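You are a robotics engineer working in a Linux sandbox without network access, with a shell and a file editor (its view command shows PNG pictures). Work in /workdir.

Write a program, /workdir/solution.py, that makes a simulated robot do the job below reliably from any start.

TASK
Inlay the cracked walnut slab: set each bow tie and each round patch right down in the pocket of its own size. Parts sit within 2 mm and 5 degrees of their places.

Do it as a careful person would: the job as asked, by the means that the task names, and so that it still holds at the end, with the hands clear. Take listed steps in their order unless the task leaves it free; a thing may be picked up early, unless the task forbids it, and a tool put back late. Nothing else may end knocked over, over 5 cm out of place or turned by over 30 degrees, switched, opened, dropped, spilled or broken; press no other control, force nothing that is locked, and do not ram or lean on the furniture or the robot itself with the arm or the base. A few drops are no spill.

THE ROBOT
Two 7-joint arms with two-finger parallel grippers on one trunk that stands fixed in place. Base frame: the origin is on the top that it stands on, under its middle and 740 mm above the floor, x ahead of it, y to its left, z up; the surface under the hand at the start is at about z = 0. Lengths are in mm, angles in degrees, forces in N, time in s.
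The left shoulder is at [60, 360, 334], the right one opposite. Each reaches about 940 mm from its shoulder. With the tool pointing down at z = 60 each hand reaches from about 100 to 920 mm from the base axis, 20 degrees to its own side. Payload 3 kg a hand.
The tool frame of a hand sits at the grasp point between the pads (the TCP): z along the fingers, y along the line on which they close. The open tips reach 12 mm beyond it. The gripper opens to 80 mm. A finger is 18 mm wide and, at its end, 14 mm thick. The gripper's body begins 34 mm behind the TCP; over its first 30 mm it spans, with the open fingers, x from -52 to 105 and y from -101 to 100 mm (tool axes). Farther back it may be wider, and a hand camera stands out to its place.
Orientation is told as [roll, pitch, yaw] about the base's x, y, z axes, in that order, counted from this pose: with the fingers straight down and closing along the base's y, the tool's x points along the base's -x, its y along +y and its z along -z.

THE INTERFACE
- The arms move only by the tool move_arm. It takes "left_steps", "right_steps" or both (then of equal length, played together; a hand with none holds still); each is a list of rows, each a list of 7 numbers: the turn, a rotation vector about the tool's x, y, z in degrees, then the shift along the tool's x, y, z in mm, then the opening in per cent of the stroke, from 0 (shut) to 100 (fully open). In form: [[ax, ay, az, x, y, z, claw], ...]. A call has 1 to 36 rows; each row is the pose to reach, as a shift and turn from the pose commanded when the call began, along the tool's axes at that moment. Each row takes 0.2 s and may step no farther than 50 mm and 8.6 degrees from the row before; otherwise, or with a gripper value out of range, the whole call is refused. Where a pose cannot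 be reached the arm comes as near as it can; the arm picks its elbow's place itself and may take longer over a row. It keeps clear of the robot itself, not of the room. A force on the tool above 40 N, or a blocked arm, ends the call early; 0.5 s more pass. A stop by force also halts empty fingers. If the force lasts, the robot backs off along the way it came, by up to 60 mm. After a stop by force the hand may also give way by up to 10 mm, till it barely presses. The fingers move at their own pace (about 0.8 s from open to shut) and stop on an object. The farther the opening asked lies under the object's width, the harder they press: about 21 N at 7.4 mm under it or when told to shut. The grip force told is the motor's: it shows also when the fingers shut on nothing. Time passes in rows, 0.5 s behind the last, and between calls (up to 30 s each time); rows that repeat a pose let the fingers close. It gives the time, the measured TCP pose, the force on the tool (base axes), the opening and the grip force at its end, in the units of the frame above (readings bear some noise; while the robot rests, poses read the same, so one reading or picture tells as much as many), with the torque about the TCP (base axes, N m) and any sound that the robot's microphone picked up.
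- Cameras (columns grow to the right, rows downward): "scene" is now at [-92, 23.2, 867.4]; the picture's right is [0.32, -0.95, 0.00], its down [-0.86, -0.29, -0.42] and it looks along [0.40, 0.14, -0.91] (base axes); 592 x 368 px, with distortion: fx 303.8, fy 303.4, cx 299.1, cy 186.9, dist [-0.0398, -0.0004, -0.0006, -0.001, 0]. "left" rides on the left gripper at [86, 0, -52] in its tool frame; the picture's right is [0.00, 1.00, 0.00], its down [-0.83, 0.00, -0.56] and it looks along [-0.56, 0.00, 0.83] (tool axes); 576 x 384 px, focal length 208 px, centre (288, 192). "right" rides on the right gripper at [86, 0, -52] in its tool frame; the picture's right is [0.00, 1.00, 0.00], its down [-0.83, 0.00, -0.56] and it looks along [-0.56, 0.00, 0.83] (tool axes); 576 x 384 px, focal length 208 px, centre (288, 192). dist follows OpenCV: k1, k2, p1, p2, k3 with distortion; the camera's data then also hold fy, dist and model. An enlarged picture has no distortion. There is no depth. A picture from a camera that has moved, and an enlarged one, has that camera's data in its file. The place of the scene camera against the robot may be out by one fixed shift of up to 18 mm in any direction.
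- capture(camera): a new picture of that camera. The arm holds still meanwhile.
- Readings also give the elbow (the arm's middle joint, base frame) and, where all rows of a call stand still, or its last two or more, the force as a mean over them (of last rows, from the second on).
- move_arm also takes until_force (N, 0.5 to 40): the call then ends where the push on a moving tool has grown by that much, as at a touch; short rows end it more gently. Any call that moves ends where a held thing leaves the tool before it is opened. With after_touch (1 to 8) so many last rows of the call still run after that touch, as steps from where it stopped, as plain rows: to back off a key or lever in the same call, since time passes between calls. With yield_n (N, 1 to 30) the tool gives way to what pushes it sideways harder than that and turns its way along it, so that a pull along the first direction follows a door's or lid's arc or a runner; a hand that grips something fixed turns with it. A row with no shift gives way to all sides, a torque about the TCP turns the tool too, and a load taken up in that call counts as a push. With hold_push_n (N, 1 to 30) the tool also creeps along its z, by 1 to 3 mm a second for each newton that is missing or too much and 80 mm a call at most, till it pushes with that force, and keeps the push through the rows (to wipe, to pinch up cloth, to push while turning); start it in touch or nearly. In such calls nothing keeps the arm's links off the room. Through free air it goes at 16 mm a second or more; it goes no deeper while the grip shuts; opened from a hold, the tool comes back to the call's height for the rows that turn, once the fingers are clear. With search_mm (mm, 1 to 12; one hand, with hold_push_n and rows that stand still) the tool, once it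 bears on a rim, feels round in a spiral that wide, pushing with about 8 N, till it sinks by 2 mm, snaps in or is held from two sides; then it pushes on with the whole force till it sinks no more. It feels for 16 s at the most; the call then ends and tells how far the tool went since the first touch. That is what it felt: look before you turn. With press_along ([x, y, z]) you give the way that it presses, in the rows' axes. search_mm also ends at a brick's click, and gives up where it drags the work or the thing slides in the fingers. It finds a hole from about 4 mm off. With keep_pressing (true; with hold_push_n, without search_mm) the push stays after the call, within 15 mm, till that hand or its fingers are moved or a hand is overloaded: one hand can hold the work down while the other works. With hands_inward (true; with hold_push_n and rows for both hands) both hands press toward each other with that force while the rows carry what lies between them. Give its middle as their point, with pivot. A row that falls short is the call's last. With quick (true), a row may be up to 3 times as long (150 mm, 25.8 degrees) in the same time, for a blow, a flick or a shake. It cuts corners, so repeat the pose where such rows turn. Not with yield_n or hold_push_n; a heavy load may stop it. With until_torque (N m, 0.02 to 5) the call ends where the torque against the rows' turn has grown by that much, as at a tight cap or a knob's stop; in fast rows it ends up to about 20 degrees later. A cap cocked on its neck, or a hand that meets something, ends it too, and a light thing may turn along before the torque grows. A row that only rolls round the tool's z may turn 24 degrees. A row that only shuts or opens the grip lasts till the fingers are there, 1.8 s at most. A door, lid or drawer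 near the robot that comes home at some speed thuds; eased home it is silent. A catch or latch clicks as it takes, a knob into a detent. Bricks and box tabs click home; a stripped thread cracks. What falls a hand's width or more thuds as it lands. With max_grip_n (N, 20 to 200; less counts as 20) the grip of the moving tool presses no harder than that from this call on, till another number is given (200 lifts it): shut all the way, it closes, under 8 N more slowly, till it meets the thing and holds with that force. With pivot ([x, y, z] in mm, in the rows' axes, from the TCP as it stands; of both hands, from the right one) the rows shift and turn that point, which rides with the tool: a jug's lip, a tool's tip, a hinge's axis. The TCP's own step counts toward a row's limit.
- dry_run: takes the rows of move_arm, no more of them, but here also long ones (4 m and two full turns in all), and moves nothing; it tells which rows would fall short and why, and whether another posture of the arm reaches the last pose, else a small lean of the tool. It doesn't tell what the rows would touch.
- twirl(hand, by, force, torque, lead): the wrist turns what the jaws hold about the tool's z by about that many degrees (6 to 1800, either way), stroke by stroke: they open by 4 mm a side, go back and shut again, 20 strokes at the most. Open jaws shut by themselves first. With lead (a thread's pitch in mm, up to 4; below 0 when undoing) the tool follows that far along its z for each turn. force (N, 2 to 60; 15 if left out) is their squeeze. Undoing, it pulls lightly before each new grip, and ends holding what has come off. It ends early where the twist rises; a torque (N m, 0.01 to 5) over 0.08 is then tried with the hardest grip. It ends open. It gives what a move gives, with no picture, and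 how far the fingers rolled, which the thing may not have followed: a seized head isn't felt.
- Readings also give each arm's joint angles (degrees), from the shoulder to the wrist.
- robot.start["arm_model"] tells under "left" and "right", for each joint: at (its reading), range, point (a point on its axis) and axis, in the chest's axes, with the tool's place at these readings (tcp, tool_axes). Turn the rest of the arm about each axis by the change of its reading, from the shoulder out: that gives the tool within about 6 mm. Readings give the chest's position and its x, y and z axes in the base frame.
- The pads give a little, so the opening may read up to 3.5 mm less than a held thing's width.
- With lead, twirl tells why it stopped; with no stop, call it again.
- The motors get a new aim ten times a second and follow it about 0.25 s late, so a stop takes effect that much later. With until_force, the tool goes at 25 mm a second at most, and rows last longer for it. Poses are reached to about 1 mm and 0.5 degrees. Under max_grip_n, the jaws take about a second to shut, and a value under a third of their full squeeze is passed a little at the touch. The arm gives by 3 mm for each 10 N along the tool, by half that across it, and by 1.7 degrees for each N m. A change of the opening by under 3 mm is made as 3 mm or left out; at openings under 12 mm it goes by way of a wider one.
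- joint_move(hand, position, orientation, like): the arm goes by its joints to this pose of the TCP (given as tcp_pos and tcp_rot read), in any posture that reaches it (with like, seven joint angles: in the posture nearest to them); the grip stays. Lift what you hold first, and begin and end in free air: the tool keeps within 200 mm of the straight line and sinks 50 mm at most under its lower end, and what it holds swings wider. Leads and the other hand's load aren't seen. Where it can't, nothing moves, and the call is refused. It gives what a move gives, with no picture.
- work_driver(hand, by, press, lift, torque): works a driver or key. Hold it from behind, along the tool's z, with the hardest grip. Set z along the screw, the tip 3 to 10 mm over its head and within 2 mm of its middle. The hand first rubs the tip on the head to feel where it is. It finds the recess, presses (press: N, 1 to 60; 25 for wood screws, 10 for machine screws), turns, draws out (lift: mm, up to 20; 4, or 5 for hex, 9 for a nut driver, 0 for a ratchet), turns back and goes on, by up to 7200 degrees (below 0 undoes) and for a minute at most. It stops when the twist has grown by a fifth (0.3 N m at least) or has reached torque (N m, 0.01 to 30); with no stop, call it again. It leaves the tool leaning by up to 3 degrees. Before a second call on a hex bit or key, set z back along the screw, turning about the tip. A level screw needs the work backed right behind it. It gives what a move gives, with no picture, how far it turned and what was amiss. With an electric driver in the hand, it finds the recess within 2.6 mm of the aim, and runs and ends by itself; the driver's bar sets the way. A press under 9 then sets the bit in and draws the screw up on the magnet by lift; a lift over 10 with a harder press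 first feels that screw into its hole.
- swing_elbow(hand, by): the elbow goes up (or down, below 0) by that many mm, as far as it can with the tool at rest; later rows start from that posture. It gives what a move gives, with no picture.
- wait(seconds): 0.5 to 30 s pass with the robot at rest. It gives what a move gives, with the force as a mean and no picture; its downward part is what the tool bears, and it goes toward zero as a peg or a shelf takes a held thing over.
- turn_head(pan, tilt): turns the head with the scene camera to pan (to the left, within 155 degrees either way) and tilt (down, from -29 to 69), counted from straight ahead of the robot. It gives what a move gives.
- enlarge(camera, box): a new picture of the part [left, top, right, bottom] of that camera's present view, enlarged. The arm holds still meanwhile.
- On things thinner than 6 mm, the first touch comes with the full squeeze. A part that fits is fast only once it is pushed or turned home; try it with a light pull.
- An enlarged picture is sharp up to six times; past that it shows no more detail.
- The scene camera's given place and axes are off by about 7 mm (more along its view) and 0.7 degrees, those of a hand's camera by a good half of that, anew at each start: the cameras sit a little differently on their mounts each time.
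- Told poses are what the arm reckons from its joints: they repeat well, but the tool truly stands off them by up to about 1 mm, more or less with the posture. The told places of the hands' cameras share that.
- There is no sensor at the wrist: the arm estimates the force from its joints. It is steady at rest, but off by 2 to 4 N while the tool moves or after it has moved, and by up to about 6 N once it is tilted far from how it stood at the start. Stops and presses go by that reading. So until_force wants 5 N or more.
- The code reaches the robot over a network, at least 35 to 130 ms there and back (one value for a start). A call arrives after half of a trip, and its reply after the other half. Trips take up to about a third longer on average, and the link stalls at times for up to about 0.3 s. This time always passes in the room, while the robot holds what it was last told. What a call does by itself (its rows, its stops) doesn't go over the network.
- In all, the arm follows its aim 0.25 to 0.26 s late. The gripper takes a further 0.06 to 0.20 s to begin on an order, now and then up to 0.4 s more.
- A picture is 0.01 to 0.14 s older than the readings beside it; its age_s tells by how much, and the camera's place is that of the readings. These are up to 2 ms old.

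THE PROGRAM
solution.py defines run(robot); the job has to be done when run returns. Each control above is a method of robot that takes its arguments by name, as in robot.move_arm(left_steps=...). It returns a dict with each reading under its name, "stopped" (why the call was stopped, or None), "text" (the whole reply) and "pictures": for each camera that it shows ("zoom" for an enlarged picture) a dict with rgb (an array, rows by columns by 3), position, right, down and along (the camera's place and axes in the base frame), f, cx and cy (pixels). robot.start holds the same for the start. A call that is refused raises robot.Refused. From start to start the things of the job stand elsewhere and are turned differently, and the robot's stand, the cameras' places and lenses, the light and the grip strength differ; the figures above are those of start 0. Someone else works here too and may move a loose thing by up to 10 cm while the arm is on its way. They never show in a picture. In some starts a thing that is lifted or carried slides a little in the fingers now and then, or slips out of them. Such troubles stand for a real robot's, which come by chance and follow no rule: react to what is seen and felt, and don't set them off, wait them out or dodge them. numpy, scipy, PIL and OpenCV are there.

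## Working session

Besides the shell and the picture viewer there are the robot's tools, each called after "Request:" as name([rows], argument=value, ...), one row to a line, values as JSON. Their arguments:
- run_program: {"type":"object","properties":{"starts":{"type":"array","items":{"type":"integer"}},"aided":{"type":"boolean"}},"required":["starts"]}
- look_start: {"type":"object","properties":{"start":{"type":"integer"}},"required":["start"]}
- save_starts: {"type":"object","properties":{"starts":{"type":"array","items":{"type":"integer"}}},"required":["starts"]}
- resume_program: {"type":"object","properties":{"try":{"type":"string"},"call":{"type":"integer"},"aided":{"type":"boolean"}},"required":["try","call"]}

Start 0 reads:
time_s: 0.0
left_tcp_pos: [461.9, 521.4, 336.1]
left_tcp_rot: [0.0, 0.0, 0.0]
left_contact_force: [0.0, 0.0, 0.0]
left_ft_torque: [0.0, 0.0, 0.0]
left_width: 80.0
left_gripper_force: 0.2
left_joint angles: [-21.1, -19.9, -0.8, 139.3, -0.3, 60.7, -21.6]
left_elbow: [30.9, 350.1, 659.0]
right_tcp_pos: [580.7, -30.2, 300.8]
right_tcp_rot: [-0.1, 0.1, 0.0]
right_contact_force: [0.0, 0.0, 0.0]
right_ft_torque: [0.0, 0.0, 0.0]
right_width: 80.0
right_gripper_force: 0.0
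right_joint angles: [27.5, 13.4, 5.2, 105.8, -1.4, 61.0, 33.2]
right_elbow: [191.9, -283.0, 623.1]
chest position: [-0.0, 0.1, 333.9]
chest axes: [[1.0, 0.0, 0.0], [0.0, 1.0, 0.0], [0.0, 0.0, 1.0]]
head pan, tilt: [18.8, 64.9]
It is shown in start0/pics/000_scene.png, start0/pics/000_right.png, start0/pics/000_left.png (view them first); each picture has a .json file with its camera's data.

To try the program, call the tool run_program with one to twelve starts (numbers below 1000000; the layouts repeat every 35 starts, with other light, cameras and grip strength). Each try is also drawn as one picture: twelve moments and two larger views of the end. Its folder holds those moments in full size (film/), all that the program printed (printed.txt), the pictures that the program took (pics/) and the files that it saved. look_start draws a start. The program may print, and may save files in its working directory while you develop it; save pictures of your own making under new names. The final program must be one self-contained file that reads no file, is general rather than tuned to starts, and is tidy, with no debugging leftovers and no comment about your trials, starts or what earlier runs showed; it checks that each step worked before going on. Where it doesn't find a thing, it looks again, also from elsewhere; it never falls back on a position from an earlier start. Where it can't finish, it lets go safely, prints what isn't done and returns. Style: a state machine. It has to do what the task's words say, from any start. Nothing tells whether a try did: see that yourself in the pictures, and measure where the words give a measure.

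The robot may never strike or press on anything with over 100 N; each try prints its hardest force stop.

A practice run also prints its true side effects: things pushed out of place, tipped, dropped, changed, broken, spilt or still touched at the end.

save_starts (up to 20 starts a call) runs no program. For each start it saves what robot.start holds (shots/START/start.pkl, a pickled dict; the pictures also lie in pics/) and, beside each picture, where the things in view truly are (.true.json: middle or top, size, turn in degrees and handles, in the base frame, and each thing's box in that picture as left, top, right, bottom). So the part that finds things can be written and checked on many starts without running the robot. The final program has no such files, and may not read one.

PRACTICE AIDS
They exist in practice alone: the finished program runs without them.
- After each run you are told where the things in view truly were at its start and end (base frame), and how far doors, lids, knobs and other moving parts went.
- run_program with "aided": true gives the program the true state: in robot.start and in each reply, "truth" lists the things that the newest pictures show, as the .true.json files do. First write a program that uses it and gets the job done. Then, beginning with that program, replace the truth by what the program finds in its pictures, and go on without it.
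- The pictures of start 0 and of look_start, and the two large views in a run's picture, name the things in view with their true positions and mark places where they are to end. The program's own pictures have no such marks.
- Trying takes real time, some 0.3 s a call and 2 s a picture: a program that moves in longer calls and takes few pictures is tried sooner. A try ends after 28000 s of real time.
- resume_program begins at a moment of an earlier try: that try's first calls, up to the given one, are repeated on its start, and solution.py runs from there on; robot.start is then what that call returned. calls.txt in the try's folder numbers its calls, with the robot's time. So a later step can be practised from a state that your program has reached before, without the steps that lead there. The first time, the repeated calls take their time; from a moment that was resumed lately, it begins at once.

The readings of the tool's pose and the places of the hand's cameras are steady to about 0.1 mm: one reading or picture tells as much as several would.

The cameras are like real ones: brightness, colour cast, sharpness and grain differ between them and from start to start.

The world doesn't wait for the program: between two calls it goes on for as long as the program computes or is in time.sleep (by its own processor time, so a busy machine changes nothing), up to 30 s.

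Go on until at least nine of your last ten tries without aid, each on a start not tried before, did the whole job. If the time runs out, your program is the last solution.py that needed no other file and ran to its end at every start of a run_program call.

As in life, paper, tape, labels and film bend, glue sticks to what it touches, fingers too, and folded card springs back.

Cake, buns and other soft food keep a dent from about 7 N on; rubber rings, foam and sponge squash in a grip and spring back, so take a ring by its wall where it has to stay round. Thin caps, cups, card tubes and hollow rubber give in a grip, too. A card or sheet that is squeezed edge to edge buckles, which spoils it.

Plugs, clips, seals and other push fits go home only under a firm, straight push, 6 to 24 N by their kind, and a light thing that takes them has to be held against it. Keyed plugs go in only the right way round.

```bash
cd /workdir; ls -laR . | head -50; cat start0/pics/*.json; nproc; free -g; python3 -c "import cv2, scipy, numpy; print(cv2.__version__, scipy.__version__, numpy.__version__)"
```

```text
.:
total 16
drwxr-xr-x  4 agent agent 4096 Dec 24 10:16 .
drwxr-xr-x 22 root  root  4096 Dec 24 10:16 ..
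drwxr-xr-x  2 agent agent 4096 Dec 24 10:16 pics
drwxr-xr-x  3 agent agent 4096 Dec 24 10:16 start0

./pics:
total 8
drwxr-xr-x 2 agent agent 4096 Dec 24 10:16 .
drwxr-xr-x 4 agent agent 4096 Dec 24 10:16 ..

./start0:
total 12
drwxr-xr-x 3 agent agent 4096 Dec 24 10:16 .
drwxr-xr-x 4 agent agent 4096 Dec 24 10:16 ..
drwxr-xr-x 2 agent agent 4096 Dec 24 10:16 pics

./start0/pics:
total 808
drwxr-xr-x 2 agent agent   4096 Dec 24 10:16 .
drwxr-xr-x 3 agent agent   4096 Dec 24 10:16 ..
-rw-r--r-- 1 agent agent    194 Jan  1  1970 000_left.json
-rw-r--r-- 1 agent agent 265656 Jan  1  1970 000_left.png
-rw-r--r-- 1 agent agent    192 Jan  1  1970 000_right.json
-rw-r--r-- 1 agent agent 258476 Jan  1  1970 000_right.png
-rw-r--r-- 1 agent agent    274 Jan  1  1970 000_scene.json
-rw-r--r-- 1 agent agent 278063 Jan  1  1970 000_scene.png
{"position": [376.4, 521.9, 388.9], "right": [0.0005, 1.0, -0.0001], "down": [0.8267, -0.0004, 0.5626], "along": [0.5626, -0.0003, -0.8267], "f": 208.0, "cx": 288.0, "cy": 192.0, "age_s": 0.042}{"position": [494.4, -29.4, 352.8], "right": [0.0003, 1.0, -0.0009], "down": [0.8276, 0.0003, 0.5613], "along": [0.5613, -0.0009, -0.8276], "f": 208.0, "cx": 288.0, "cy": 192.0, "age_s": 0.05}{"position": [-92.0, 23.2, 867.4], "right": [0.3227, -0.9465, 0.0], "down": [-0.8572, -0.2922, -0.4241], "along": [0.4014, 0.1368, -0.9056], "f": 303.8, "cx": 299.1, "cy": 186.9, "fy": 303.4, "dist": [-0.0398, -0.0004, -0.0006, -0.001, 0], "model": "radial", "age_s": 0.038}2
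               total        used        free      shared  buff/cache   available
Mem:               3           0           3           0           0           3
Swap:              0           0           0
4.12.0 1.16.1 2.3.5
```

View /workdir/start0/pics/000_scene.png

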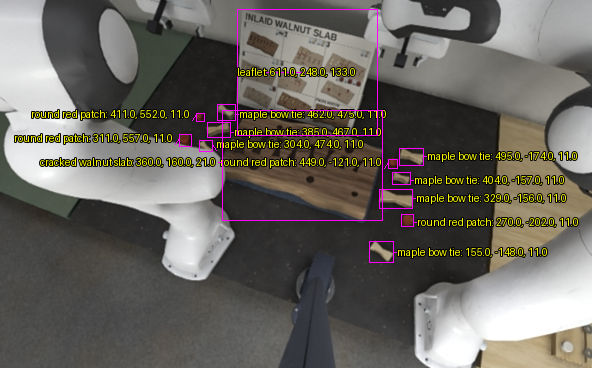

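View /workdir/start0/pics/000_right.png

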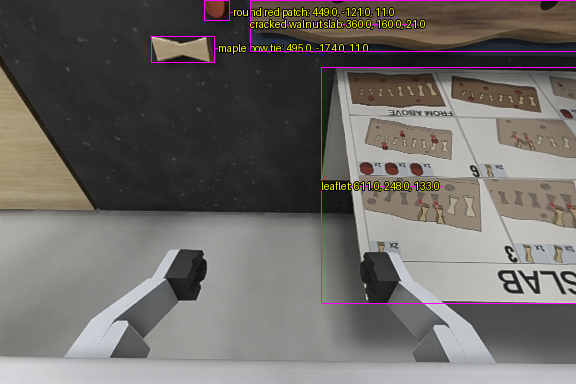

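View /workdir/start0/pics/000_left.png

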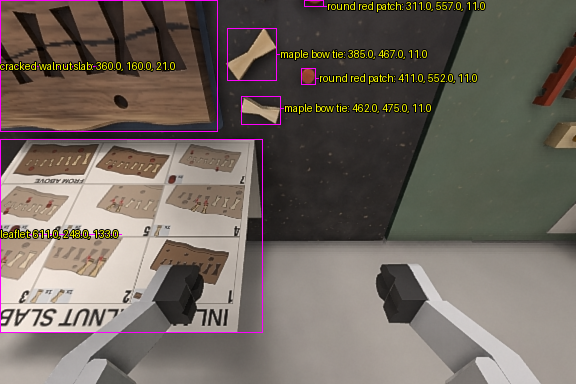

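Request:
save_starts(starts=[0,1,2,3,4,5,6,7,8,9,10,11,12,13,14,15,16,17,18,19])

```text
shots/0: start.pkl, pics/000_scene.true.json, pics/000_right.true.json, pics/000_left.true.json
shots/1: start.pkl, pics/000_scene.true.json, pics/000_right.true.json, pics/000_left.true.json
shots/2: start.pkl, pics/000_scene.true.json, pics/000_right.true.json, pics/000_left.true.json
shots/3: start.pkl, pics/000_scene.true.json, pics/000_right.true.json, pics/000_left.true.json
shots/4: start.pkl, pics/000_scene.true.json, pics/000_right.true.json, pics/000_left.true.json
shots/5: start.pkl, pics/000_scene.true.json, pics/000_right.true.json, pics/000_left.true.json
shots/6: start.pkl, pics/000_scene.true.json, pics/000_right.true.json, pics/000_left.true.json
shots/7: start.pkl, pics/000_scene.true.json, pics/000_right.true.json, pics/000_left.true.json
shots/8: start.pkl, pics/000_scene.true.json, pics/000_right.true.json, pics/000_left.true.json
shots/9: start.pkl, pics/000_scene.true.json, pics/000_right.true.json, pics/000_left.true.json
shots/10: start.pkl, pics/000_scene.true.json, pics/000_right.true.json, pics/000_left.true.json
shots/11: start.pkl, pics/000_scene.true.json, pics/000_right.true.json, pics/000_left.true.json
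shots/12: start.pkl, pics/000_scene.true.json, pics/000_right.true.json, pics/000_left.true.json
shots/13: start.pkl, pics/000_scene.true.json, pics/000_right.true.json, pics/000_left.true.json
shots/14: start.pkl, pics/000_scene.true.json, pics/000_right.true.json, pics/000_left.true.json
shots/15: start.pkl, pics/000_scene.true.json, pics/000_right.true.json, pics/000_left.true.json
shots/16: start.pkl, pics/000_scene.true.json, pics/000_right.true.json, pics/000_left.true.json
shots/17: start.pkl, pics/000_scene.true.json, pics/000_right.true.json, pics/000_left.true.json
shots/18: start.pkl, pics/000_scene.true.json, pics/000_right.true.json, pics/000_left.true.json
shots/19: start.pkl, pics/000_scene.true.json, pics/000_right.true.json, pics/000_left.true.json
```

Request:
look_start(start=1)

```text
time_s: 0.0
left_tcp_pos: [472.9, 477.2, 285.1]
left_tcp_rot: [0.0, 0.0, 0.0]
left_contact_force: [0.0, 0.0, 0.0]
left_ft_torque: [0.0, 0.0, 0.0]
left_width: 80.0
left_gripper_force: 0.0
left_joint angles: [-16.7, -17.1, 0.9, 144.5, 0.3, 52.5, -16.1]
left_elbow: [47.0, 355.1, 660.0]
right_tcp_pos: [558.2, -42.5, 354.5]
right_tcp_rot: [0.0, 0.0, 0.0]
right_contact_force: [0.0, 0.0, 0.0]
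right_ft_torque: [0.0, 0.0, 0.0]
right_width: 80.0
right_gripper_force: 0.2
right_joint angles: [27.6, 6.5, 5.1, 107.0, -0.6, 66.5, 33.0]
right_elbow: [161.0, -299.0, 638.9]
chest position: [0.2, -0.1, 334.0]
chest axes: [[1.0, 0.0, 0.0], [0.0, 1.0, 0.0], [0.0, 0.0, 1.0]]
head pan, tilt: [19.9, 63.0]
pictures: runs/002_start1/pics/000_scene.png, runs/002_start1/pics/000_right.png, runs/002_start1/pics/000_left.png
```

```bash
cd /workdir; cat shots/0/pics/000_scene.true.json; echo; python3 -c "
import pickle
d=pickle.load(open('shots/0/start.pkl','rb'))
for k,v in d.items():
    if k=='pictures':
        for c,p in v.items(): print(c,{a:(b if a!='rgb' else b.shape) for a,b in p.items()})
    else: print(k,':',v)
"
```

```text
{"time_s": 0.0, "things": [{"name": "maple bow tie", "centre": [329.0, -156.0, 11.0], "size": [96.0, 36.0, 21.0], "yaw": -85.0, "tilt": 0, "foot_top_z": [0.0, 21.0], "box": [379, 189, 412, 208]}, {"name": "maple bow tie", "centre": [385.0, 467.0, 11.0], "size": [72.0, 27.0, 21.0], "yaw": -55.0, "tilt": 0, "foot_top_z": [0.0, 21.0], "box": [207, 122, 230, 137]}, {"name": "maple bow tie", "centre": [495.0, -174.0, 11.0], "size": [72.0, 27.0, 21.0], "yaw": -90.0, "tilt": 0, "foot_top_z": [0.0, 21.0], "box": [399, 148, 423, 165]}, {"name": "maple bow tie", "centre": [155.0, -148.0, 11.0], "size": [60.0, 23.0, 21.0], "yaw": -109.0, "tilt": 0, "foot_top_z": [0.0, 21.0], "box": [369, 241, 393, 262]}, {"name": "maple bow tie", "centre": [462.0, 475.0, 11.0], "size": [60.0, 23.0, 21.0], "yaw": 71.0, "tilt": 0, "foot_top_z": [0.0, 21.0], "box": [217, 104, 235, 120]}, {"name": "maple bow tie", "centre": [304.0, 474.0, 11.0], "size": [48.0, 18.0, 21.0], "yaw": -118.0, "tilt": 0, "foot_top_z": [0.0, 21.0], "box": [199, 140, 212, 151]}, {"name": "maple bow tie",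 "centre": [404.0, -157.0, 11.0], "size": [48.0, 18.0, 21.0], "yaw": -92.0, "tilt": 0, "foot_top_z": [0.0, 21.0], "box": [392, 172, 410, 184]}, {"name": "round red patch", "centre": [311.0, 557.0, 11.0], "size": [35.0, 35.0, 21.0], "yaw": -74.0, "tilt": 0, "foot_top_z": [0.0, 21.0], "box": [179, 134, 191, 146]}, {"name": "round red patch", "centre": [270.0, -202.0, 11.0], "size": [30.0, 30.0, 21.0], "yaw": -70.0, "tilt": 0, "foot_top_z": [0.0, 21.0], "box": [401, 214, 413, 226]}, {"name": "round red patch", "centre": [449.0, -121.0, 11.0], "size": [25.0, 25.0, 21.0], "yaw": 15.0, "tilt": 0, "foot_top_z": [0.0, 21.0], "box": [388, 159, 397, 168]}, {"name": "round red patch", "centre": [411.0, 552.0, 11.0], "size": [20.0, 20.0, 21.0], "yaw": 71.0, "tilt": 0, "foot_top_z": [0.0, 21.0], "box": [196, 113, 204, 121]}, {"name": "leaflet", "centre": [611.0, 248.0, 133.0], "size": [420.0, 193.0, 265.0], "yaw": -90.0, "tilt": 0, "foot_top_z": [0.0, 265.0], "box": [237, 9, 377, 135]}, {"name": "cracked walnut slab", "centre": [360.0, 160.0, 21.0], "size": [470.0, 266.0, 36.0], "yaw": -90.0, "tilt": 0, "foot_top_z": [3.0, 39.0], "box": [222, 110, 382, 220]}]}
stopped : None
text : time_s: 0.0
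left_tcp_pos: [461.9, 521.4, 336.1]
left_tcp_rot: [0.0, 0.0, 0.0]
left_contact_force: [0.0, 0.0, 0.0]
left_ft_torque: [0.0, 0.0, 0.0]
left_width: 80.0
left_gripper_force: 0.2
left_joint angles: [-21.1, -19.9, -0.8, 139.3, -0.3, 60.7, -21.6]
left_elbow: [30.9, 350.1, 659.0]
right_tcp_pos: [580.7, -30.2, 300.8]
right_tcp_rot: [-0.1, 0.1, 0.0]
right_contact_force: [0.0, 0.0, 0.0]
right_ft_torque: [0.0, 0.0, 0.0]
right_width: 80.0
right_gripper_force: 0.0
right_joint angles: [27.5, 13.4, 5.2, 105.8, -1.4, 61.0, 33.2]
right_elbow: [191.9, -283.0, 623.1]
chest position: [-0.0, 0.1, 333.9]
chest axes: [[1.0, 0.0, 0.0], [0.0, 1.0, 0.0], [0.0, 0.0, 1.0]]
head pan, tilt: [18.8, 64.9]
time_s : 0.0
left_tcp_pos : [461.9, 521.4, 336.1]
left_tcp_rot : [0.0, 0.0, 0.0]
left_contact_force : [0.0, 0.0, 0.0]
left_ft_torque : [0.0, 0.0, 0.0]
left_width : 80.0
left_gripper_force : 0.2
left_joint angles : [-21.1, -19.9, -0.8, 139.3, -0.3, 60.7, -21.6]
left_elbow : [30.9, 350.1, 659.0]
right_tcp_pos : [580.7, -30.2, 300.8]
right_tcp_rot : [-0.1, 0.1, 0.0]
right_contact_force : [0.0, 0.0, 0.0]
right_ft_torque : [0.0, 0.0, 0.0]
right_width : 80.0
right_gripper_force : 0.0
right_joint angles : [27.5, 13.4, 5.2, 105.8, -1.4, 61.0, 33.2]
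right_elbow : [191.9, -283.0, 623.1]
chest position : [-0.0, 0.1, 333.9]
chest axes : [[1.0, 0.0, 0.0], [0.0, 1.0, 0.0], [0.0, 0.0, 1.0]]
head pan, tilt : [18.8, 64.9]
scene {'position': array([-92. ,  23.2, 867.4]), 'right': array([ 0.3227, -0.9465,  0.    ]), 'down': array([-0.8572, -0.2922, -0.4241]), 'along': array([ 0.4014,  0.1368, -0.9056]), 'f': 303.8, 'cx': 299.1, 'cy': 186.9, 'fy': 303.4, 'dist': array([-0.0398, -0.0004, -0.0006, -0.001 ,  0.    ]), 'model': 'radial', 'age_s': 0.038, 'rgb': (368, 592, 3)}
right {'position': array([494.4, -29.4, 352.8]), 'right': array([ 3.e-04,  1.e+00, -9.e-04]), 'down': array([8.276e-01, 3.000e-04, 5.613e-01]), 'along': array([ 0.5613, -0.0009, -0.8276]), 'f': 208.0, 'cx': 288.0, 'cy': 192.0, 'age_s': 0.05, 'rgb': (384, 576, 3)}
left {'position': array([376.4, 521.9, 388.9]), 'right': array([ 5.e-04,  1.e+00, -1.e-04]), 'down': array([ 8.267e-01, -4.000e-04,  5.626e-01]), 'along': array([ 5.626e-01, -3.000e-04, -8.267e-01]), 'f': 208.0, 'cx': 288.0, 'cy': 192.0, 'age_s': 0.042, 'rgb': (384, 576, 3)}
arm_model : {'left': {'at': [-21.09, -19.94, -0.75, 139.25, -0.27, 60.67, -21.65], 'range': [[-164.0, 164.0], [-99.0, 99.0], [-164.0, 164.0], [6.0, 174.0], [-164.0, 164.0], [-33.0, 179.0], [-209.0, 119.0]], 'point': [[60.0, 360.0, 0.0], [60.0, 360.0, 0.0], [-40.5, 321.2, 297.1], [31.4, 350.1, 325.2], [380.0, 489.0, 209.1], [380.0, 489.0, 209.1], [461.8, 521.5, 102.1]], 'axis': [[0.0, 0.0, -1.0], [-0.3599, 0.933, 0.0], [0.3181, 0.1227, -0.9401], [-0.3714, 0.9285, -0.0045], [-0.8103, -0.3218, 0.4897], [-0.3693, 0.9293, -0.0004], [-0.0004, 0.0003, 1.0]], 'slides': [False, False, False, False, False, False, False], 'tcp': [461.9, 521.5, 2.1], 'tool_axes': [[-1.0, -0.0004, -0.0004], [-0.0004, 1.0, -0.0003], [0.0004, -0.0003, -1.0]]}, 'right':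 {'at': [27.48, 13.36, 5.24, 105.78, -1.4, 61.01, 33.24], 'range': [[-164.0, 164.0], [-99.0, 99.0], [-164.0, 164.0], [6.0, 174.0], [-164.0, 164.0], [-33.0, 179.0], [-209.0, 119.0]], 'point': [[60.0, -360.0, 0.0], [60.0, -360.0, 0.0], [124.8, -326.3, 307.5], [192.2, -282.7, 288.5], [507.5, -78.4, 173.9], [507.5, -78.4, 173.9], [580.9, -30.3, 66.8]], 'axis': [[0.0, 0.0, 1.0], [-0.4615, 0.8872, 0.0], [0.205, 0.1066, 0.9729], [-0.5383, 0.8425, 0.0211], [0.7309, 0.4791, -0.4861], [-0.5484, 0.8362, -0.0003], [-0.0012, -0.0011, -1.0]], 'slides': [False, False, False, False, False, False, False], 'tcp': [580.8, -30.4, -33.2], 'tool_axes': [[-1.0, -0.0002, 0.0012], [-0.0002, 1.0, -0.0011], [-0.0012, -0.0011, -1.0]]}}
```

Request:
save_starts(starts=[20,21,22,23,24,25,26,27,28,29,30,31,32,33,34])

```text
shots/20: start.pkl, pics/000_scene.true.json, pics/000_right.true.json, pics/000_left.true.json
shots/21: start.pkl, pics/000_scene.true.json, pics/000_right.true.json, pics/000_left.true.json
shots/22: start.pkl, pics/000_scene.true.json, pics/000_right.true.json, pics/000_left.true.json
shots/23: start.pkl, pics/000_scene.true.json, pics/000_right.true.json, pics/000_left.true.json
shots/24: start.pkl, pics/000_scene.true.json, pics/000_right.true.json, pics/000_left.true.json
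shots/25: start.pkl, pics/000_scene.true.json, pics/000_right.true.json, pics/000_left.true.json
shots/26: start.pkl, pics/000_scene.true.json, pics/000_right.true.json, pics/000_left.true.json
shots/27: start.pkl, pics/000_scene.true.json, pics/000_right.true.json, pics/000_left.true.json
shots/28: start.pkl, pics/000_scene.true.json, pics/000_right.true.json, pics/000_left.true.json
shots/29: start.pkl, pics/000_scene.true.json, pics/000_right.true.json, pics/000_left.true.json
shots/30: start.pkl, pics/000_scene.true.json, pics/000_right.true.json, pics/000_left.true.json
shots/31: start.pkl, pics/000_scene.true.json, pics/000_right.true.json, pics/000_left.true.json
shots/32: start.pkl, pics/000_scene.true.json, pics/000_right.true.json, pics/000_left.true.json
shots/33: start.pkl, pics/000_scene.true.json, pics/000_right.true.json, pics/000_left.true.json
shots/34: start.pkl, pics/000_scene.true.json, pics/000_right.true.json, pics/000_left.true.json
```

View /workdir/runs/002_start1/pics/000_scene.png

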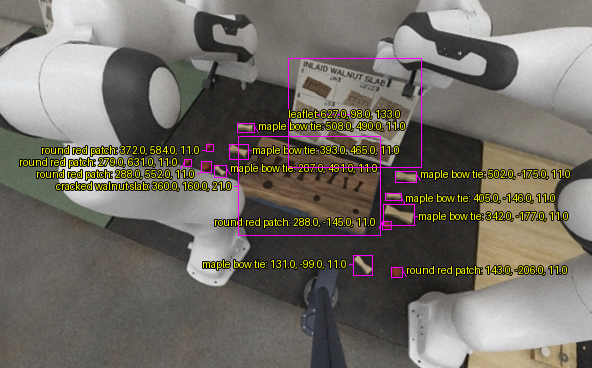

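```bash
cd /workdir; python3 -c "
import json,pickle
for s in range(35):
    th={}
    for c in ['scene','left','right']:
        for t in json.load(open(f'shots/{s}/pics/000_{c}.true.json'))['things']:
            th[(t['name'],tuple(t['centre']))]=t
    d=pickle.load(open(f'shots/{s}/start.pkl','rb'))
    print('==',s,d['left_tcp_pos'],d['right_tcp_pos'],d['head pan, tilt'], d['pictures']['scene']['position'], d['pictures']['scene']['f'],d['pictures']['left']['f'],d['pictures']['right']['f'])
    for nm in ['cracked walnut slab','leaflet']:
        print('   ',[(t['centre'],t['size'],t['yaw'],t['foot_top_z']) for t in th.values() if t['name']==nm])
    print('   B',[(int(t['size'][0]),int(t['centre'][0]),int(t['centre'][1]),int(t['yaw'])) for t in th.values() if 'bow' in t['name']])
    print('   R',[(int(t['size'][0]),int(t['centre'][0]),int(t['centre'][1])) for t in th.values() if 'round' in t['name']])
    o=[(t['name'],t['centre'],t['size']) for t in th.values() if t['name'] not in ['cracked walnut slab','leaflet','maple bow tie','round red patch']]
    if o: print('   O',o)
    print('   h',set(t['size'][2] for t in th.values() if 'bow' in t['name'] or 'round' in t['name']))
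"
```

```text
== 0 [461.9, 521.4, 336.1] [580.7, -30.2, 300.8] [18.8, 64.9] [-92.   23.2 867.4] 303.8 208.0 208.0
    [([360.0, 160.0, 21.0], [470.0, 266.0, 36.0], -90.0, [3.0, 39.0])]
    [([611.0, 248.0, 133.0], [420.0, 193.0, 265.0], -90.0, [0.0, 265.0])]
   B [(96, 329, -156, -85), (72, 385, 467, -55), (72, 495, -174, -90), (60, 155, -148, -109), (60, 462, 475, 71), (48, 304, 474, -118), (48, 404, -157, -92)]
   R [(35, 311, 557), (30, 270, -202), (25, 449, -121), (20, 411, 552)]
   h {21.0}
== 1 [472.9, 477.2, 285.1] [558.2, -42.5, 354.5] [19.9, 63.0] [-89.5  25.5 869.8] 266.2 208.0 208.0
    [([360.0, 160.0, 21.0], [470.0, 266.0, 36.0], -90.0, [3.0, 39.0])]
    [([627.0, 98.0, 133.0], [420.0, 193.0, 265.0], -90.0, [0.0, 265.0])]
   B [(96, 342, -177, -91), (72, 393, 465, -95), (72, 502, -175, -82), (60, 131, -99, -118), (60, 508, 490, -81), (48, 287, 491, -113), (48, 405, -146, -71)]
   R [(35, 288, 552), (30, 143, -206), (25, 288, -145), (20, 372, 584), (20, 279, 631)]
   h {21.0}
== 2 [635.0, -41.9, 323.3] [407.5, -566.1, 356.0] [-13.2, 61.8] [-85.  -17.5 871.5] 250.2 208.0 208.0
    []
    [([584.0, -170.0, 133.0], [420.0, 193.0, 265.0], -89.0, [0.0, 265.0])]
   B [(96, 282, -532, -82), (84, 119, 63, -121), (72, 462, 121, -97), (72, 401, -533, -94), (60, 327, 121, -70), (48, 210, 109, 93), (48, 353, -496, -84)]
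   R [(35, 244, 226), (25, 474, -584), (20, 427, 229), (20, 252, 302)]
   h {21.0}
== 3 [597.2, -21.4, 285.4] [360.4, -474.5, 344.0] [-17.3, 66.7] [-94.2 -20.5 865.2] 285.0 208.0 208.0
    [([310.0, -190.0, 21.0], [470.0, 266.0, 36.0], -90.0, [3.0, 39.0])]
    [([593.0, -110.0, 133.0], [420.0, 193.0, 265.0], -83.0, [0.0, 265.0])]
   B [(96, 280, -529, -102), (84, 108, 46, -79), (72, 334, 122, -77), (72, 405, -519, -116), (60, 393, 139, -111), (48, 283, 152, -89), (48, 340, -492, -80)]
   R [(35, 194, 150), (25, 278, -617), (20, 421, 216), (20, 127, 160)]
   h {21.0}
== 4 [588.4, 111.3, 347.2] [481.4, -469.0, 293.1] [-7.3, 64.6] [-88.2  -9.3 867.8] 268.7 208.0 208.0
    [([360.0, -40.0, 21.0], [470.0, 266.0, 36.0], -90.0, [3.0, 39.0])]
    [([659.0, 35.0, 133.0], [420.0, 193.0, 265.0], -88.0, [0.0, 265.0])]
   B [(96, 313, -355, -84), (84, 218, 293, -75), (72, 379, 295, -94), (72, 440, -404, -83), (60, 147, -246, -93), (60, 516, 304, -76), (48, 286, 284, -93), (48, 387, -359, -84)]
   R [(35, 328, 345), (30, 299, -477), (25, 434, -324), (20, 466, 308), (20, 249, 386)]
   h {21.0}
== 5 [468.6, 435.4, 293.2] [614.8, -38.7, 263.0] [26.3, 65.7] [-96.8  31.3 866.4] 290.7 208.0 208.0
    [([360.0, 160.0, 21.0], [470.0, 266.0, 36.0], -90.0, [3.0, 39.0])]
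    [([622.0, 211.0, 133.0], [420.0, 193.0, 265.0], -91.0, [0.0, 265.0])]
   B [(96, 341, -172, -86), (72, 402, 461, -84), (72, 501, -158, -76), (60, 206, -141, -60), (60, 469, 460, -78), (48, 345, 460, -83), (48, 280, -152, -85)]
   R [(35, 320, 563), (30, 134, -97), (25, 457, -252), (20, 390, 531)]
   h {21.0}
== 6 [543.5, 395.6, 267.8] [634.7, -6.6, 319.0] [16.2, 63.6] [-89.   20.7 869. ] 269.4 208.0 208.0
    [([360.0, 160.0, 21.0], [470.0, 266.0, 36.0], -90.0, [3.0, 39.0])]
    [([644.0, 190.0, 133.0], [420.0, 193.0, 265.0], -89.0, [0.0, 265.0])]
   B [(96, 202, -162, -91), (72, 373, 463, -83), (72, 559, -125, -90), (60, 323, -187, -81), (60, 528, 482, -65), (48, 421, 449, -105), (48, 474, -158, -75)]
   R [(30, 150, -254), (25, 278, -185), (20, 403, 529), (20, 305, 600)]
   h {21.0}
== 7 [520.6, 55.0, 347.9] [505.6, -384.6, 266.2] [-11.2, 64.6] [-89.  -14.1 867.8] 277.7 208.0 208.0
    [([360.0, -40.0, 21.0], [470.0, 266.0, 36.0], -90.0, [3.0, 39.0])]
    [([624.0, -35.0, 133.0], [420.0, 193.0, 265.0], -89.0, [0.0, 265.0])]
   B [(96, 333, -358, -95), (84, 201, 283, -81), (72, 385, 278, -76), (72, 461, -370, -106), (60, 175, -274, -54), (60, 491, 300, -69), (48, 307, 276, -93), (48, 392, -333, -82)]
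   R [(35, 332, 367), (30, 281, -445), (25, 435, -439), (20, 393, 393), (20, 254, 291)]
   h {21.0}
== 8 [483.9, -29.3, 288.6] [404.2, -448.9, 255.6] [-19.0, 64.3] [-91.1 -23.8 868.2] 269.4 208.0 208.0
    [([360.0, -140.0, 21.0], [470.0, 266.0, 36.0], -90.0, [3.0, 39.0])]
    [([638.0, -115.0, 133.0], [420.0, 193.0, 265.0], -93.0, [0.0, 265.0])]
   B [(96, 324, -499, -94), (84, 169, 135, -96), (72, 388, 167, -71), (72, 490, -467, -119), (60, 190, -357, -80), (60, 555, 152, -60), (48, 309, 179, -72), (48, 393, -449, -101)]
   R [(35, 227, 223), (25, 454, -548), (20, 362, 280), (20, 317, 308)]
   h {21.0}
== 9 [555.4, -69.5, 353.5] [349.6, -401.4, 349.9] [-8.7, 65.5] [-89.8 -10.8 866.7] 251.4 208.0 208.0
    [([360.0, -140.0, 21.0], [470.0, 266.0, 36.0], -90.0, [3.0, 39.0])]
    [([626.0, -195.0, 133.0], [420.0, 193.0, 265.0], -96.0, [0.0, 265.0])]
   B [(96, 325, -453, -84), (84, 157, 83, -102), (72, 387, 187, -90), (72, 439, -488, -90), (60, 463, 163, -84), (48, 293, 146, -170), (48, 480, -438, -96)]
   R [(35, 238, 204), (30, 237, -507), (25, 388, -526), (20, 291, 201), (20, 297, 305)]
   h {21.0}
== 10 [433.6, 355.0, 329.4] [581.1, -23.3, 275.0] [25.8, 64.5] [-94.7  31.6 867.9] 289.2 208.0 208.0
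    [([360.0, 160.0, 21.0], [470.0, 266.0, 36.0], -90.0, [3.0, 39.0])]
    [([678.0, 108.0, 133.0], [420.0, 193.0, 265.0], -90.0, [0.0, 265.0])]
   B [(96, 314, -165, 86), (84, 243, 501, -78), (72, 375, 469, -91), (72, 527, -215, -166), (60, 151, -30, -88), (60, 440, 478, -96), (48, 327, 489, -104), (48, 433, -141, -86)]
   R [(35, 296, 591), (30, 155, -195), (25, 389, -146), (20, 502, 580)]
   h {21.0}
== 11 [552.6, -89.9, 335.7] [371.8, -474.4, 251.2] [-20.7, 65.2] [-93.1 -25.3 867.1] 278.7 208.0 208.0
    [([310.0, -190.0, 21.0], [470.0, 266.0, 36.0], -90.0, [3.0, 39.0])]
    [([592.0, -158.0, 133.0], [420.0, 193.0, 265.0], -88.0, [0.0, 265.0])]
   B [(96, 240, -527, -98), (84, 80, 77, -77), (72, 326, 133, -86), (72, 543, -466, -19), (60, 380, 148, -97), (48, 232, 100, -86), (48, 383, -519, 168)]
   R [(35, 207, 212), (25, 442, -523), (20, 329, 213), (20, 279, 152)]
   h {21.0}
== 12 [525.5, 417.8, 251.4] [625.1, -6.0, 289.9] [23.8, 63.0] [-91.3  30.2 869.8] 303.1 208.0 208.0
    [([360.0, 160.0, 21.0], [470.0, 266.0, 36.0], -90.0, [3.0, 39.0])]
    [([642.0, 276.0, 133.0], [420.0, 193.0, 265.0], -82.0, [0.0, 265.0])]
   B [(96, 321, -172, -79), (72, 403, 488, -93), (72, 512, -149, -117), (60, 182, -161, -149), (60, 453, 483, -92), (48, 315, 467, -78), (48, 430, -151, -101)]
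   R [(35, 313, 592), (30, 251, -230), (25, 439, -256), (20, 294, 525)]
   h {21.0}
== 13 [553.6, -86.2, 277.6] [447.2, -496.0, 359.9] [-29.3, 66.7] [-99.9 -33.7 865.2] 284.3 208.0 208.0
    [([310.0, -190.0, 21.0], [470.0, 266.0, 36.0], -90.0, [3.0, 39.0])]
    [([614.0, -160.0, 133.0], [420.0, 193.0, 265.0], -91.0, [0.0, 265.0])]
   B [(96, 280, -535, -108), (84, 127, 71, -83), (72, 343, 111, -88), (72, 423, -513, -76), (60, 451, 137, -115), (48, 276, 116, -104), (48, 368, -482, -80)]
   R [(35, 240, 228), (25, 362, -569), (20, 401, 240), (20, 54, 181)]
   h {21.0}
== 14 [525.7, 286.2, 315.9] [551.9, -252.3, 347.3] [9.5, 63.3] [-86.5  12.3 869.4] 282.9 208.0 208.0
    [([360.0, 60.0, 21.0], [470.0, 266.0, 36.0], -90.0, [3.0, 39.0])]
    [([665.0, 40.0, 133.0], [420.0, 193.0, 265.0], -91.0, [0.0, 265.0])]
   B [(96, 320, -275, -99), (84, 223, 378, -104), (72, 388, 387, -61), (72, 563, -228, -123), (60, 195, -270, -119), (60, 502, 381, -67), (48, 297, 370, -131), (48, 401, -254, -68)]
   R [(35, 328, 479), (30, 360, -418), (25, 387, -320), (20, 429, 476), (20, 248, 501)]
   h {21.0}
== 15 [570.0, -35.4, 258.7] [454.0, -495.3, 309.5] [-24.3, 67.6] [-98.6 -27.7 864.1] 296.9 208.0 208.0
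    [([310.0, -190.0, 21.0], [470.0, 266.0, 36.0], -90.0, [3.0, 39.0])]
    [([614.0, -206.0, 133.0], [420.0, 193.0, 265.0], -90.0, [0.0, 265.0])]
   B [(96, 280, -509, -73), (84, 117, 121, -96), (72, 221, 161, -85), (72, 430, -496, -89), (60, 467, 99, -95), (48, 356, 135, -78), (48, 347, -504, -92)]
   R [(35, 276, 204), (25, 409, -602), (20, 467, 225), (20, 65, 185)]
   h {21.0}
== 16 [477.2, 402.8, 276.3] [619.2, -49.4, 271.0] [18.9, 63.1] [-89.1  24.3 869.8] 293.2 208.0 208.0
    [([360.0, 160.0, 21.0], [470.0, 266.0, 36.0], -90.0, [3.0, 39.0])]
    [([670.0, 47.0, 133.0], [420.0, 193.0, 265.0], -91.0, [0.0, 265.0])]
   B [(96, 321, -160, -88), (72, 387, 481, -102), (72, 465, -143, -93), (60, 182, -116, -78), (60, 546, 435, -106), (48, 326, 447, -94), (48, 376, -151, -117)]
   R [(35, 298, 531), (30, 248, -224), (25, 399, -214), (20, 495, 497)]
   h {21.0}
== 17 [522.4, 437.5, 288.1] [544.9, -128.1, 278.7] [20.3, 63.5] [-90.4  25.8 869.2] 304.1 208.0 208.0
    [([360.0, 160.0, 21.0], [470.0, 266.0, 36.0], -90.0, [3.0, 39.0])]
    [([646.0, 196.0, 133.0], [420.0, 193.0, 265.0], -99.0, [0.0, 265.0])]
   B [(96, 325, -207, -73), (72, 379, 495, -91), (72, 478, -145, -134), (60, 183, -111, -98), (60, 434, 515, -85), (48, 325, 483, -99), (48, 404, -145, -101)]
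   R [(35, 326, 581), (30, 181, -220), (25, 445, -227), (20, 514, 556), (20, 277, 458)]
   h {21.0}
== 18 [552.8, -88.2, 342.0] [339.5, -476.5, 326.4] [-21.2, 65.0] [-93.1 -26.  867.3] 320.7 208.0 208.0
    [([310.0, -190.0, 21.0], [470.0, 266.0, 36.0], -90.0, [3.0, 39.0])]
    [([590.0, -147.0, 133.0], [420.0, 193.0, 265.0], -95.0, [0.0, 265.0])]
   B [(96, 274, -563, -92), (84, 141, 143, -101), (72, 322, 117, -84), (72, 438, -534, -98), (60, 392, 107, -83), (48, 198, 110, -114), (48, 356, -495, -62)]
   R [(35, 228, 196), (25, 214, -606), (20, 363, 253), (20, 218, 277)]
   h {21.0}
== 19 [585.9, 360.8, 264.3] [543.4, -194.4, 314.4] [10.1, 66.5] [-91.8  12.1 865.4] 282.3 208.0 208.0
    [([310.0, 110.0, 21.0], [470.0, 266.0, 36.0], -90.0, [3.0, 39.0])]
    [([586.0, 204.0, 133.0], [420.0, 193.0, 265.0], -87.0, [0.0, 265.0])]
   B [(96, 261, -246, -80), (72, 332, 441, -70), (72, 397, -192, -98), (60, 137, -192, -58), (60, 405, 455, -107), (48, 274, 408, -82), (48, 322, -184, -109)]
   R [(35, 284, 519), (30, 292, -377), (25, 400, -292), (20, 423, 517), (20, 313, 571)]
   h {21.0}
== 20 [561.5, -50.0, 360.0] [441.7, -505.6, 324.0] [-10.7, 63.6] [-87.2 -13.8 869.1] 267.3 208.0 208.0
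    [([360.0, -140.0, 21.0], [470.0, 266.0, 36.0], -90.0, [3.0, 39.0])]
    [([637.0, -73.0, 133.0], [420.0, 193.0, 265.0], -92.0, [0.0, 265.0])]
   B [(96, 337, -517, -85), (84, 158, 139, -74), (72, 393, 191, -65), (72, 552, -345, -109), (60, 482, 200, -75), (48, 330, 203, -117), (48, 441, -446, -103)]
   R [(35, 313, 286), (25, 504, -534), (20, 385, 279), (20, 239, 327)]
   h {21.0}
== 21 [501.0, 323.6, 315.6] [577.4, -160.4, 356.2] [21.4, 67.5] [-97.2  24.6 864.2] 261.1 208.0 208.0
    [([360.0, 60.0, 21.0], [470.0, 266.0, 36.0], -90.0, [3.0, 39.0])]
    [([629.0, 55.0, 133.0], [420.0, 193.0, 265.0], -85.0, [0.0, 265.0])]
   B [(96, 310, -289, -82), (84, 164, 267, -108), (72, 246, 371, -114), (72, 517, -239, -62), (60, 201, -277, -95), (60, 422, 396, -81), (48, 355, 362, -121), (48, 439, -251, -96)]
   R [(35, 317, 431), (30, 120, -246), (25, 368, -249), (20, 446, 465)]
   h {21.0}
== 22 [531.0, 185.3, 339.4] [612.1, -310.5, 277.9] [8.3, 64.2] [-87.7  10.6 868.3] 287.3 208.0 208.0
    [([360.0, 60.0, 21.0], [470.0, 266.0, 36.0], -90.0, [3.0, 39.0])]
    [([615.0, 139.0, 133.0], [420.0, 193.0, 265.0], -90.0, [0.0, 265.0])]
   B [(96, 327, -287, -105), (84, 254, 380, -106), (72, 374, 381, -88), (72, 464, -304, -79), (60, 168, -209, -82), (60, 465, 370, -111), (48, 319, 346, -97), (48, 526, -188, -106)]
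   R [(35, 309, 472), (30, 260, -315), (25, 400, -329), (20, 465, 496), (20, 253, 517)]
   h {21.0}
== 23 [557.4, -51.2, 352.3] [450.7, -505.2, 296.2] [-23.0, 65.6] [-94.9 -27.6 866.5] 275.0 208.0 208.0
    [([310.0, -190.0, 21.0], [470.0, 266.0, 36.0], -90.0, [3.0, 39.0])]
    [([588.0, -198.0, 133.0], [420.0, 193.0, 265.0], -87.0, [0.0, 265.0])]
   B [(96, 291, -516, -96), (84, 84, 83, -83), (72, 466, 124, -117), (72, 420, -551, -86), (60, 384, 174, -103), (48, 171, 115, -131), (48, 342, -495, -96)]
   R [(35, 327, 102), (25, 354, -567), (20, 269, 181), (20, 67, 215)]
   h {21.0}
== 24 [515.0, 430.5, 294.1] [522.3, -14.2, 298.8] [15.8, 64.7] [-90.5  19.6 867.7] 278.6 208.0 208.0
    [([360.0, 160.0, 21.0], [470.0, 266.0, 36.0], -90.0, [3.0, 39.0])]
    [([652.0, 223.0, 133.0], [420.0, 193.0, 265.0], -84.0, [0.0, 265.0])]
   B [(96, 326, -205, -79), (72, 401, 466, -85), (72, 558, -56, -98), (60, 157, -133, -107), (60, 474, 483, -105), (48, 277, 476, -82), (48, 498, -149, -100)]
   R [(30, 189, -236), (25, 445, -134), (20, 367, 548), (20, 358, 620)]
   h {21.0}
== 25 [556.8, 56.8, 341.5] [474.0, -297.5, 292.3] [-0.8, 63.8] [-86.3  -1.  868.9] 292.3 208.0 208.0
    [([360.0, -40.0, 21.0], [470.0, 266.0, 36.0], -90.0, [3.0, 39.0])]
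    [([643.0, -92.0, 133.0], [420.0, 193.0, 265.0], -87.0, [0.0, 265.0])]
   B [(96, 326, -420, -71), (84, 177, 245, -65), (72, 246, 290, -76), (72, 514, -374, -86), (60, 172, -284, -85), (60, 390, 279, -108), (48, 333, 309, -73), (48, 396, -329, -103)]
   R [(35, 294, 376), (30, 252, -374), (25, 415, -465), (20, 438, 361), (20, 345, 426)]
   h {21.0}
== 26 [534.4, 333.9, 262.1] [486.8, -193.5, 350.7] [8.4, 62.8] [-85.5  11.  870.1] 257.7 208.0 208.0
    [([360.0, 60.0, 21.0], [470.0, 266.0, 36.0], -90.0, [3.0, 39.0])]
    [([652.0, 33.0, 133.0], [420.0, 193.0, 265.0], -85.0, [0.0, 265.0])]
   B [(96, 327, -256, -109), (84, 204, 388, -96), (72, 380, 391, -74), (72, 519, -257, -74), (60, 210, -243, -107), (60, 469, 402, -87), (48, 280, 382, -79), (48, 445, -278, -61)]
   R [(35, 284, 477), (30, 249, -334), (25, 332, -363), (20, 518, 370)]
   h {21.0}
== 27 [533.4, 429.0, 313.0] [535.2, -11.2, 256.8] [18.4, 65.1] [-92.1  22.7 867.1] 327.1 208.0 208.0
    [([360.0, 160.0, 21.0], [470.0, 266.0, 36.0], -90.0, [3.0, 39.0])]
    [([641.0, 82.0, 133.0], [420.0, 193.0, 265.0], -97.0, [0.0, 265.0])]
   B [(96, 323, -216, -80), (72, 398, 478, -86), (72, 475, -193, -84), (60, 144, -19, -134), (60, 456, 481, -80), (48, 319, 477, -88), (48, 385, -151, -99)]
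   R [(35, 327, 544), (30, 237, -245), (25, 410, -228), (20, 447, 597)]
   h {21.0}
== 28 [525.0, -67.2, 313.7] [385.2, -550.1, 251.7] [-16.2, 65.0] [-91.2 -20.  867.2] 323.8 208.0 208.0
    [([360.0, -140.0, 21.0], [470.0, 266.0, 36.0], -90.0, [3.0, 39.0])]
    [([660.0, -102.0, 133.0], [420.0, 193.0, 265.0], -87.0, [0.0, 265.0])]
   B [(96, 333, -487, -83), (84, 137, 111, -89), (72, 398, 184, -86), (72, 482, -472, -114), (60, 508, 172, -84), (48, 341, 172, -117), (48, 262, -458, -71)]
   R [(35, 253, 228), (30, 256, -529), (25, 420, -516), (20, 320, 256), (20, 150, 199)]
   h {21.0}
== 29 [565.7, -32.7, 284.9] [340.0, -390.3, 343.7] [-19.2, 65.7] [-93.3 -23.3 866.4] 323.5 208.0 208.0
    [([310.0, -190.0, 21.0], [470.0, 266.0, 36.0], -90.0, [3.0, 39.0])]
    [([617.0, -186.0, 133.0], [420.0, 193.0, 265.0], -87.0, [0.0, 265.0])]
   B [(96, 278, -564, -99), (84, 115, 19, -99), (72, 346, 132, -96), (72, 407, -517, -91), (60, 434, 125, -31), (48, 238, 103, -132), (48, 351, -503, -89)]
   R [(35, 154, 167), (25, 441, -594), (20, 233, 160), (20, 136, 224)]
   h {21.0}
== 30 [538.2, -16.0, 263.9] [348.4, -445.3, 330.5] [-16.0, 64.8] [-90.7 -19.9 867.5] 305.0 208.0 208.0
    [([310.0, -190.0, 21.0], [470.0, 266.0, 36.0], -90.0, [3.0, 39.0])]
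    [([610.0, -89.0, 133.0], [420.0, 193.0, 265.0], -84.0, [0.0, 265.0])]
   B [(96, 269, -550, -98), (84, 111, 5, -60), (72, 354, 142, -90), (72, 530, -481, -55), (60, 407, 147, -112), (48, 233, 107, -103), (48, 407, -493, -74)]
   R [(35, 161, 159), (25, 337, -587), (20, 213, 165), (20, 177, 277)]
   h {21.0}
== 31 [518.6, 274.4, 297.7] [649.9, -224.3, 276.7] [2.3, 63.8] [-86.3   3.  868.8] 301.4 208.0 208.0
    [([360.0, 60.0, 21.0], [470.0, 266.0, 36.0], -90.0, [3.0, 39.0])]
    [([654.0, 153.0, 133.0], [420.0, 193.0, 265.0], -84.0, [0.0, 265.0])]
   B [(96, 313, -282, -110), (84, 214, 398, -132), (72, 387, 372, -81), (72, 561, -171, -93), (60, 140, -164, 63), (60, 449, 418, -68), (48, 317, 382, -77), (48, 451, -267, -108)]
   R [(35, 324, 446), (30, 168, -256), (25, 384, -334), (20, 444, 349), (20, 389, 506)]
   h {21.0}
== 32 [559.8, -40.5, 287.2] [409.3, -488.4, 350.6] [-11.4, 63.5] [-87.3 -14.7 869.2] 283.8 208.0 208.0
    [([360.0, -140.0, 21.0], [470.0, 266.0, 36.0], -90.0, [3.0, 39.0])]
    [([623.0, -189.0, 133.0], [420.0, 193.0, 265.0], -92.0, [0.0, 265.0])]
   B [(96, 308, -471, -84), (84, 217, 190, -96), (72, 388, 187, -81), (72, 478, -477, -112), (60, 441, 164, -91), (48, 292, 183, -92), (48, 410, -460, -80)]
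   R [(35, 319, 243), (25, 341, -567), (20, 468, 241), (20, 151, 227)]
   h {21.0}
== 33 [478.3, 329.5, 292.1] [516.5, -12.0, 345.3] [14.2, 65.0] [-90.5  17.6 867.3] 270.8 208.0 208.0
    [([360.0, 160.0, 21.0], [470.0, 266.0, 36.0], -90.0, [3.0, 39.0])]
    [([649.0, 91.0, 133.0], [420.0, 193.0, 265.0], -94.0, [0.0, 265.0])]
   B [(96, 319, -225, -84), (72, 387, 466, -83), (72, 472, -190, -90), (60, 244, -138, -90), (60, 446, 460, -73), (48, 306, 494, -89), (48, 401, -155, -108)]
   R [(35, 257, 513), (30, 132, -200), (25, 394, -265), (20, 508, 492), (20, 381, 567)]
   h {21.0}
== 34 [513.2, -14.6, 305.6] [441.4, -481.8, 340.9] [-15.8, 66.0] [-92.6 -19.1 866. ] 277.6 208.0 208.0
    [([310.0, -190.0, 21.0], [470.0, 266.0, 36.0], -90.0, [3.0, 39.0])]
    [([573.0, -155.0, 133.0], [420.0, 193.0, 265.0], -90.0, [0.0, 265.0])]
   B [(96, 288, -570, -94), (84, 123, 21, -113), (72, 344, 115, -82), (72, 420, -520, -72), (60, 430, 108, -95), (48, 285, 157, -102)]
   R [(35, 196, 121), (25, 356, -578), (20, 301, 258), (20, 180, 271)]
   h {21.0}
```

```bash
cd /workdir; cat > solution.py <<'EOF'
import numpy as np
def run(robot):
    print(robot.start.get('truth'))
    r=robot.enlarge(camera='scene',box=[230,5,380,135]); print(r['text']); print({k:v for k,v in r['pictures']['zoom'].items() if k!='rgb'}, r['pictures']['zoom']['rgb'].shape)
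    r=robot.enlarge(camera='scene',box=[215,105,390,225]);print({k:v for k,v in r['pictures']['zoom'].items() if k!='rgb'}, r['pictures']['zoom']['rgb'].shape)
    r=robot.enlarge(camera='scene',box=[215,115,313,180]);print({k:v for k,v in r['pictures']['zoom'].items() if k!='rgb'}, r['pictures']['zoom']['rgb'].shape)
    r=robot.enlarge(camera='scene',box=[290,145,388,215]);print({k:v for k,v in r['pictures']['zoom'].items() if k!='rgb'}, r['pictures']['zoom']['rgb'].shape)
    r=robot.enlarge(camera='right',box=[320,60,576,310]);print({k:v for k,v in r['pictures']['zoom'].items() if k!='rgb'}, r['pictures']['zoom']['rgb'].shape)
    r=robot.enlarge(camera='left',box=[0,0,220,135]);print({k:v for k,v in r['pictures']['zoom'].items() if k!='rgb'}, r['pictures']['zoom']['rgb'].shape)
    r=robot.enlarge(camera='left',box=[220,20,330,130]);print({k:v for k,v in r['pictures']['zoom'].items() if k!='rgb'}, r['pictures']['zoom']['rgb'].shape)
    print(r['text'])
    print(r.get('truth'))
    r=robot.move_arm(left_steps=[[0,0,0,0,0,-10,100]])
    print(r['text']); print(list(r.keys())); print(r['pictures'].keys())
EOF
```

```text
(no output)
```

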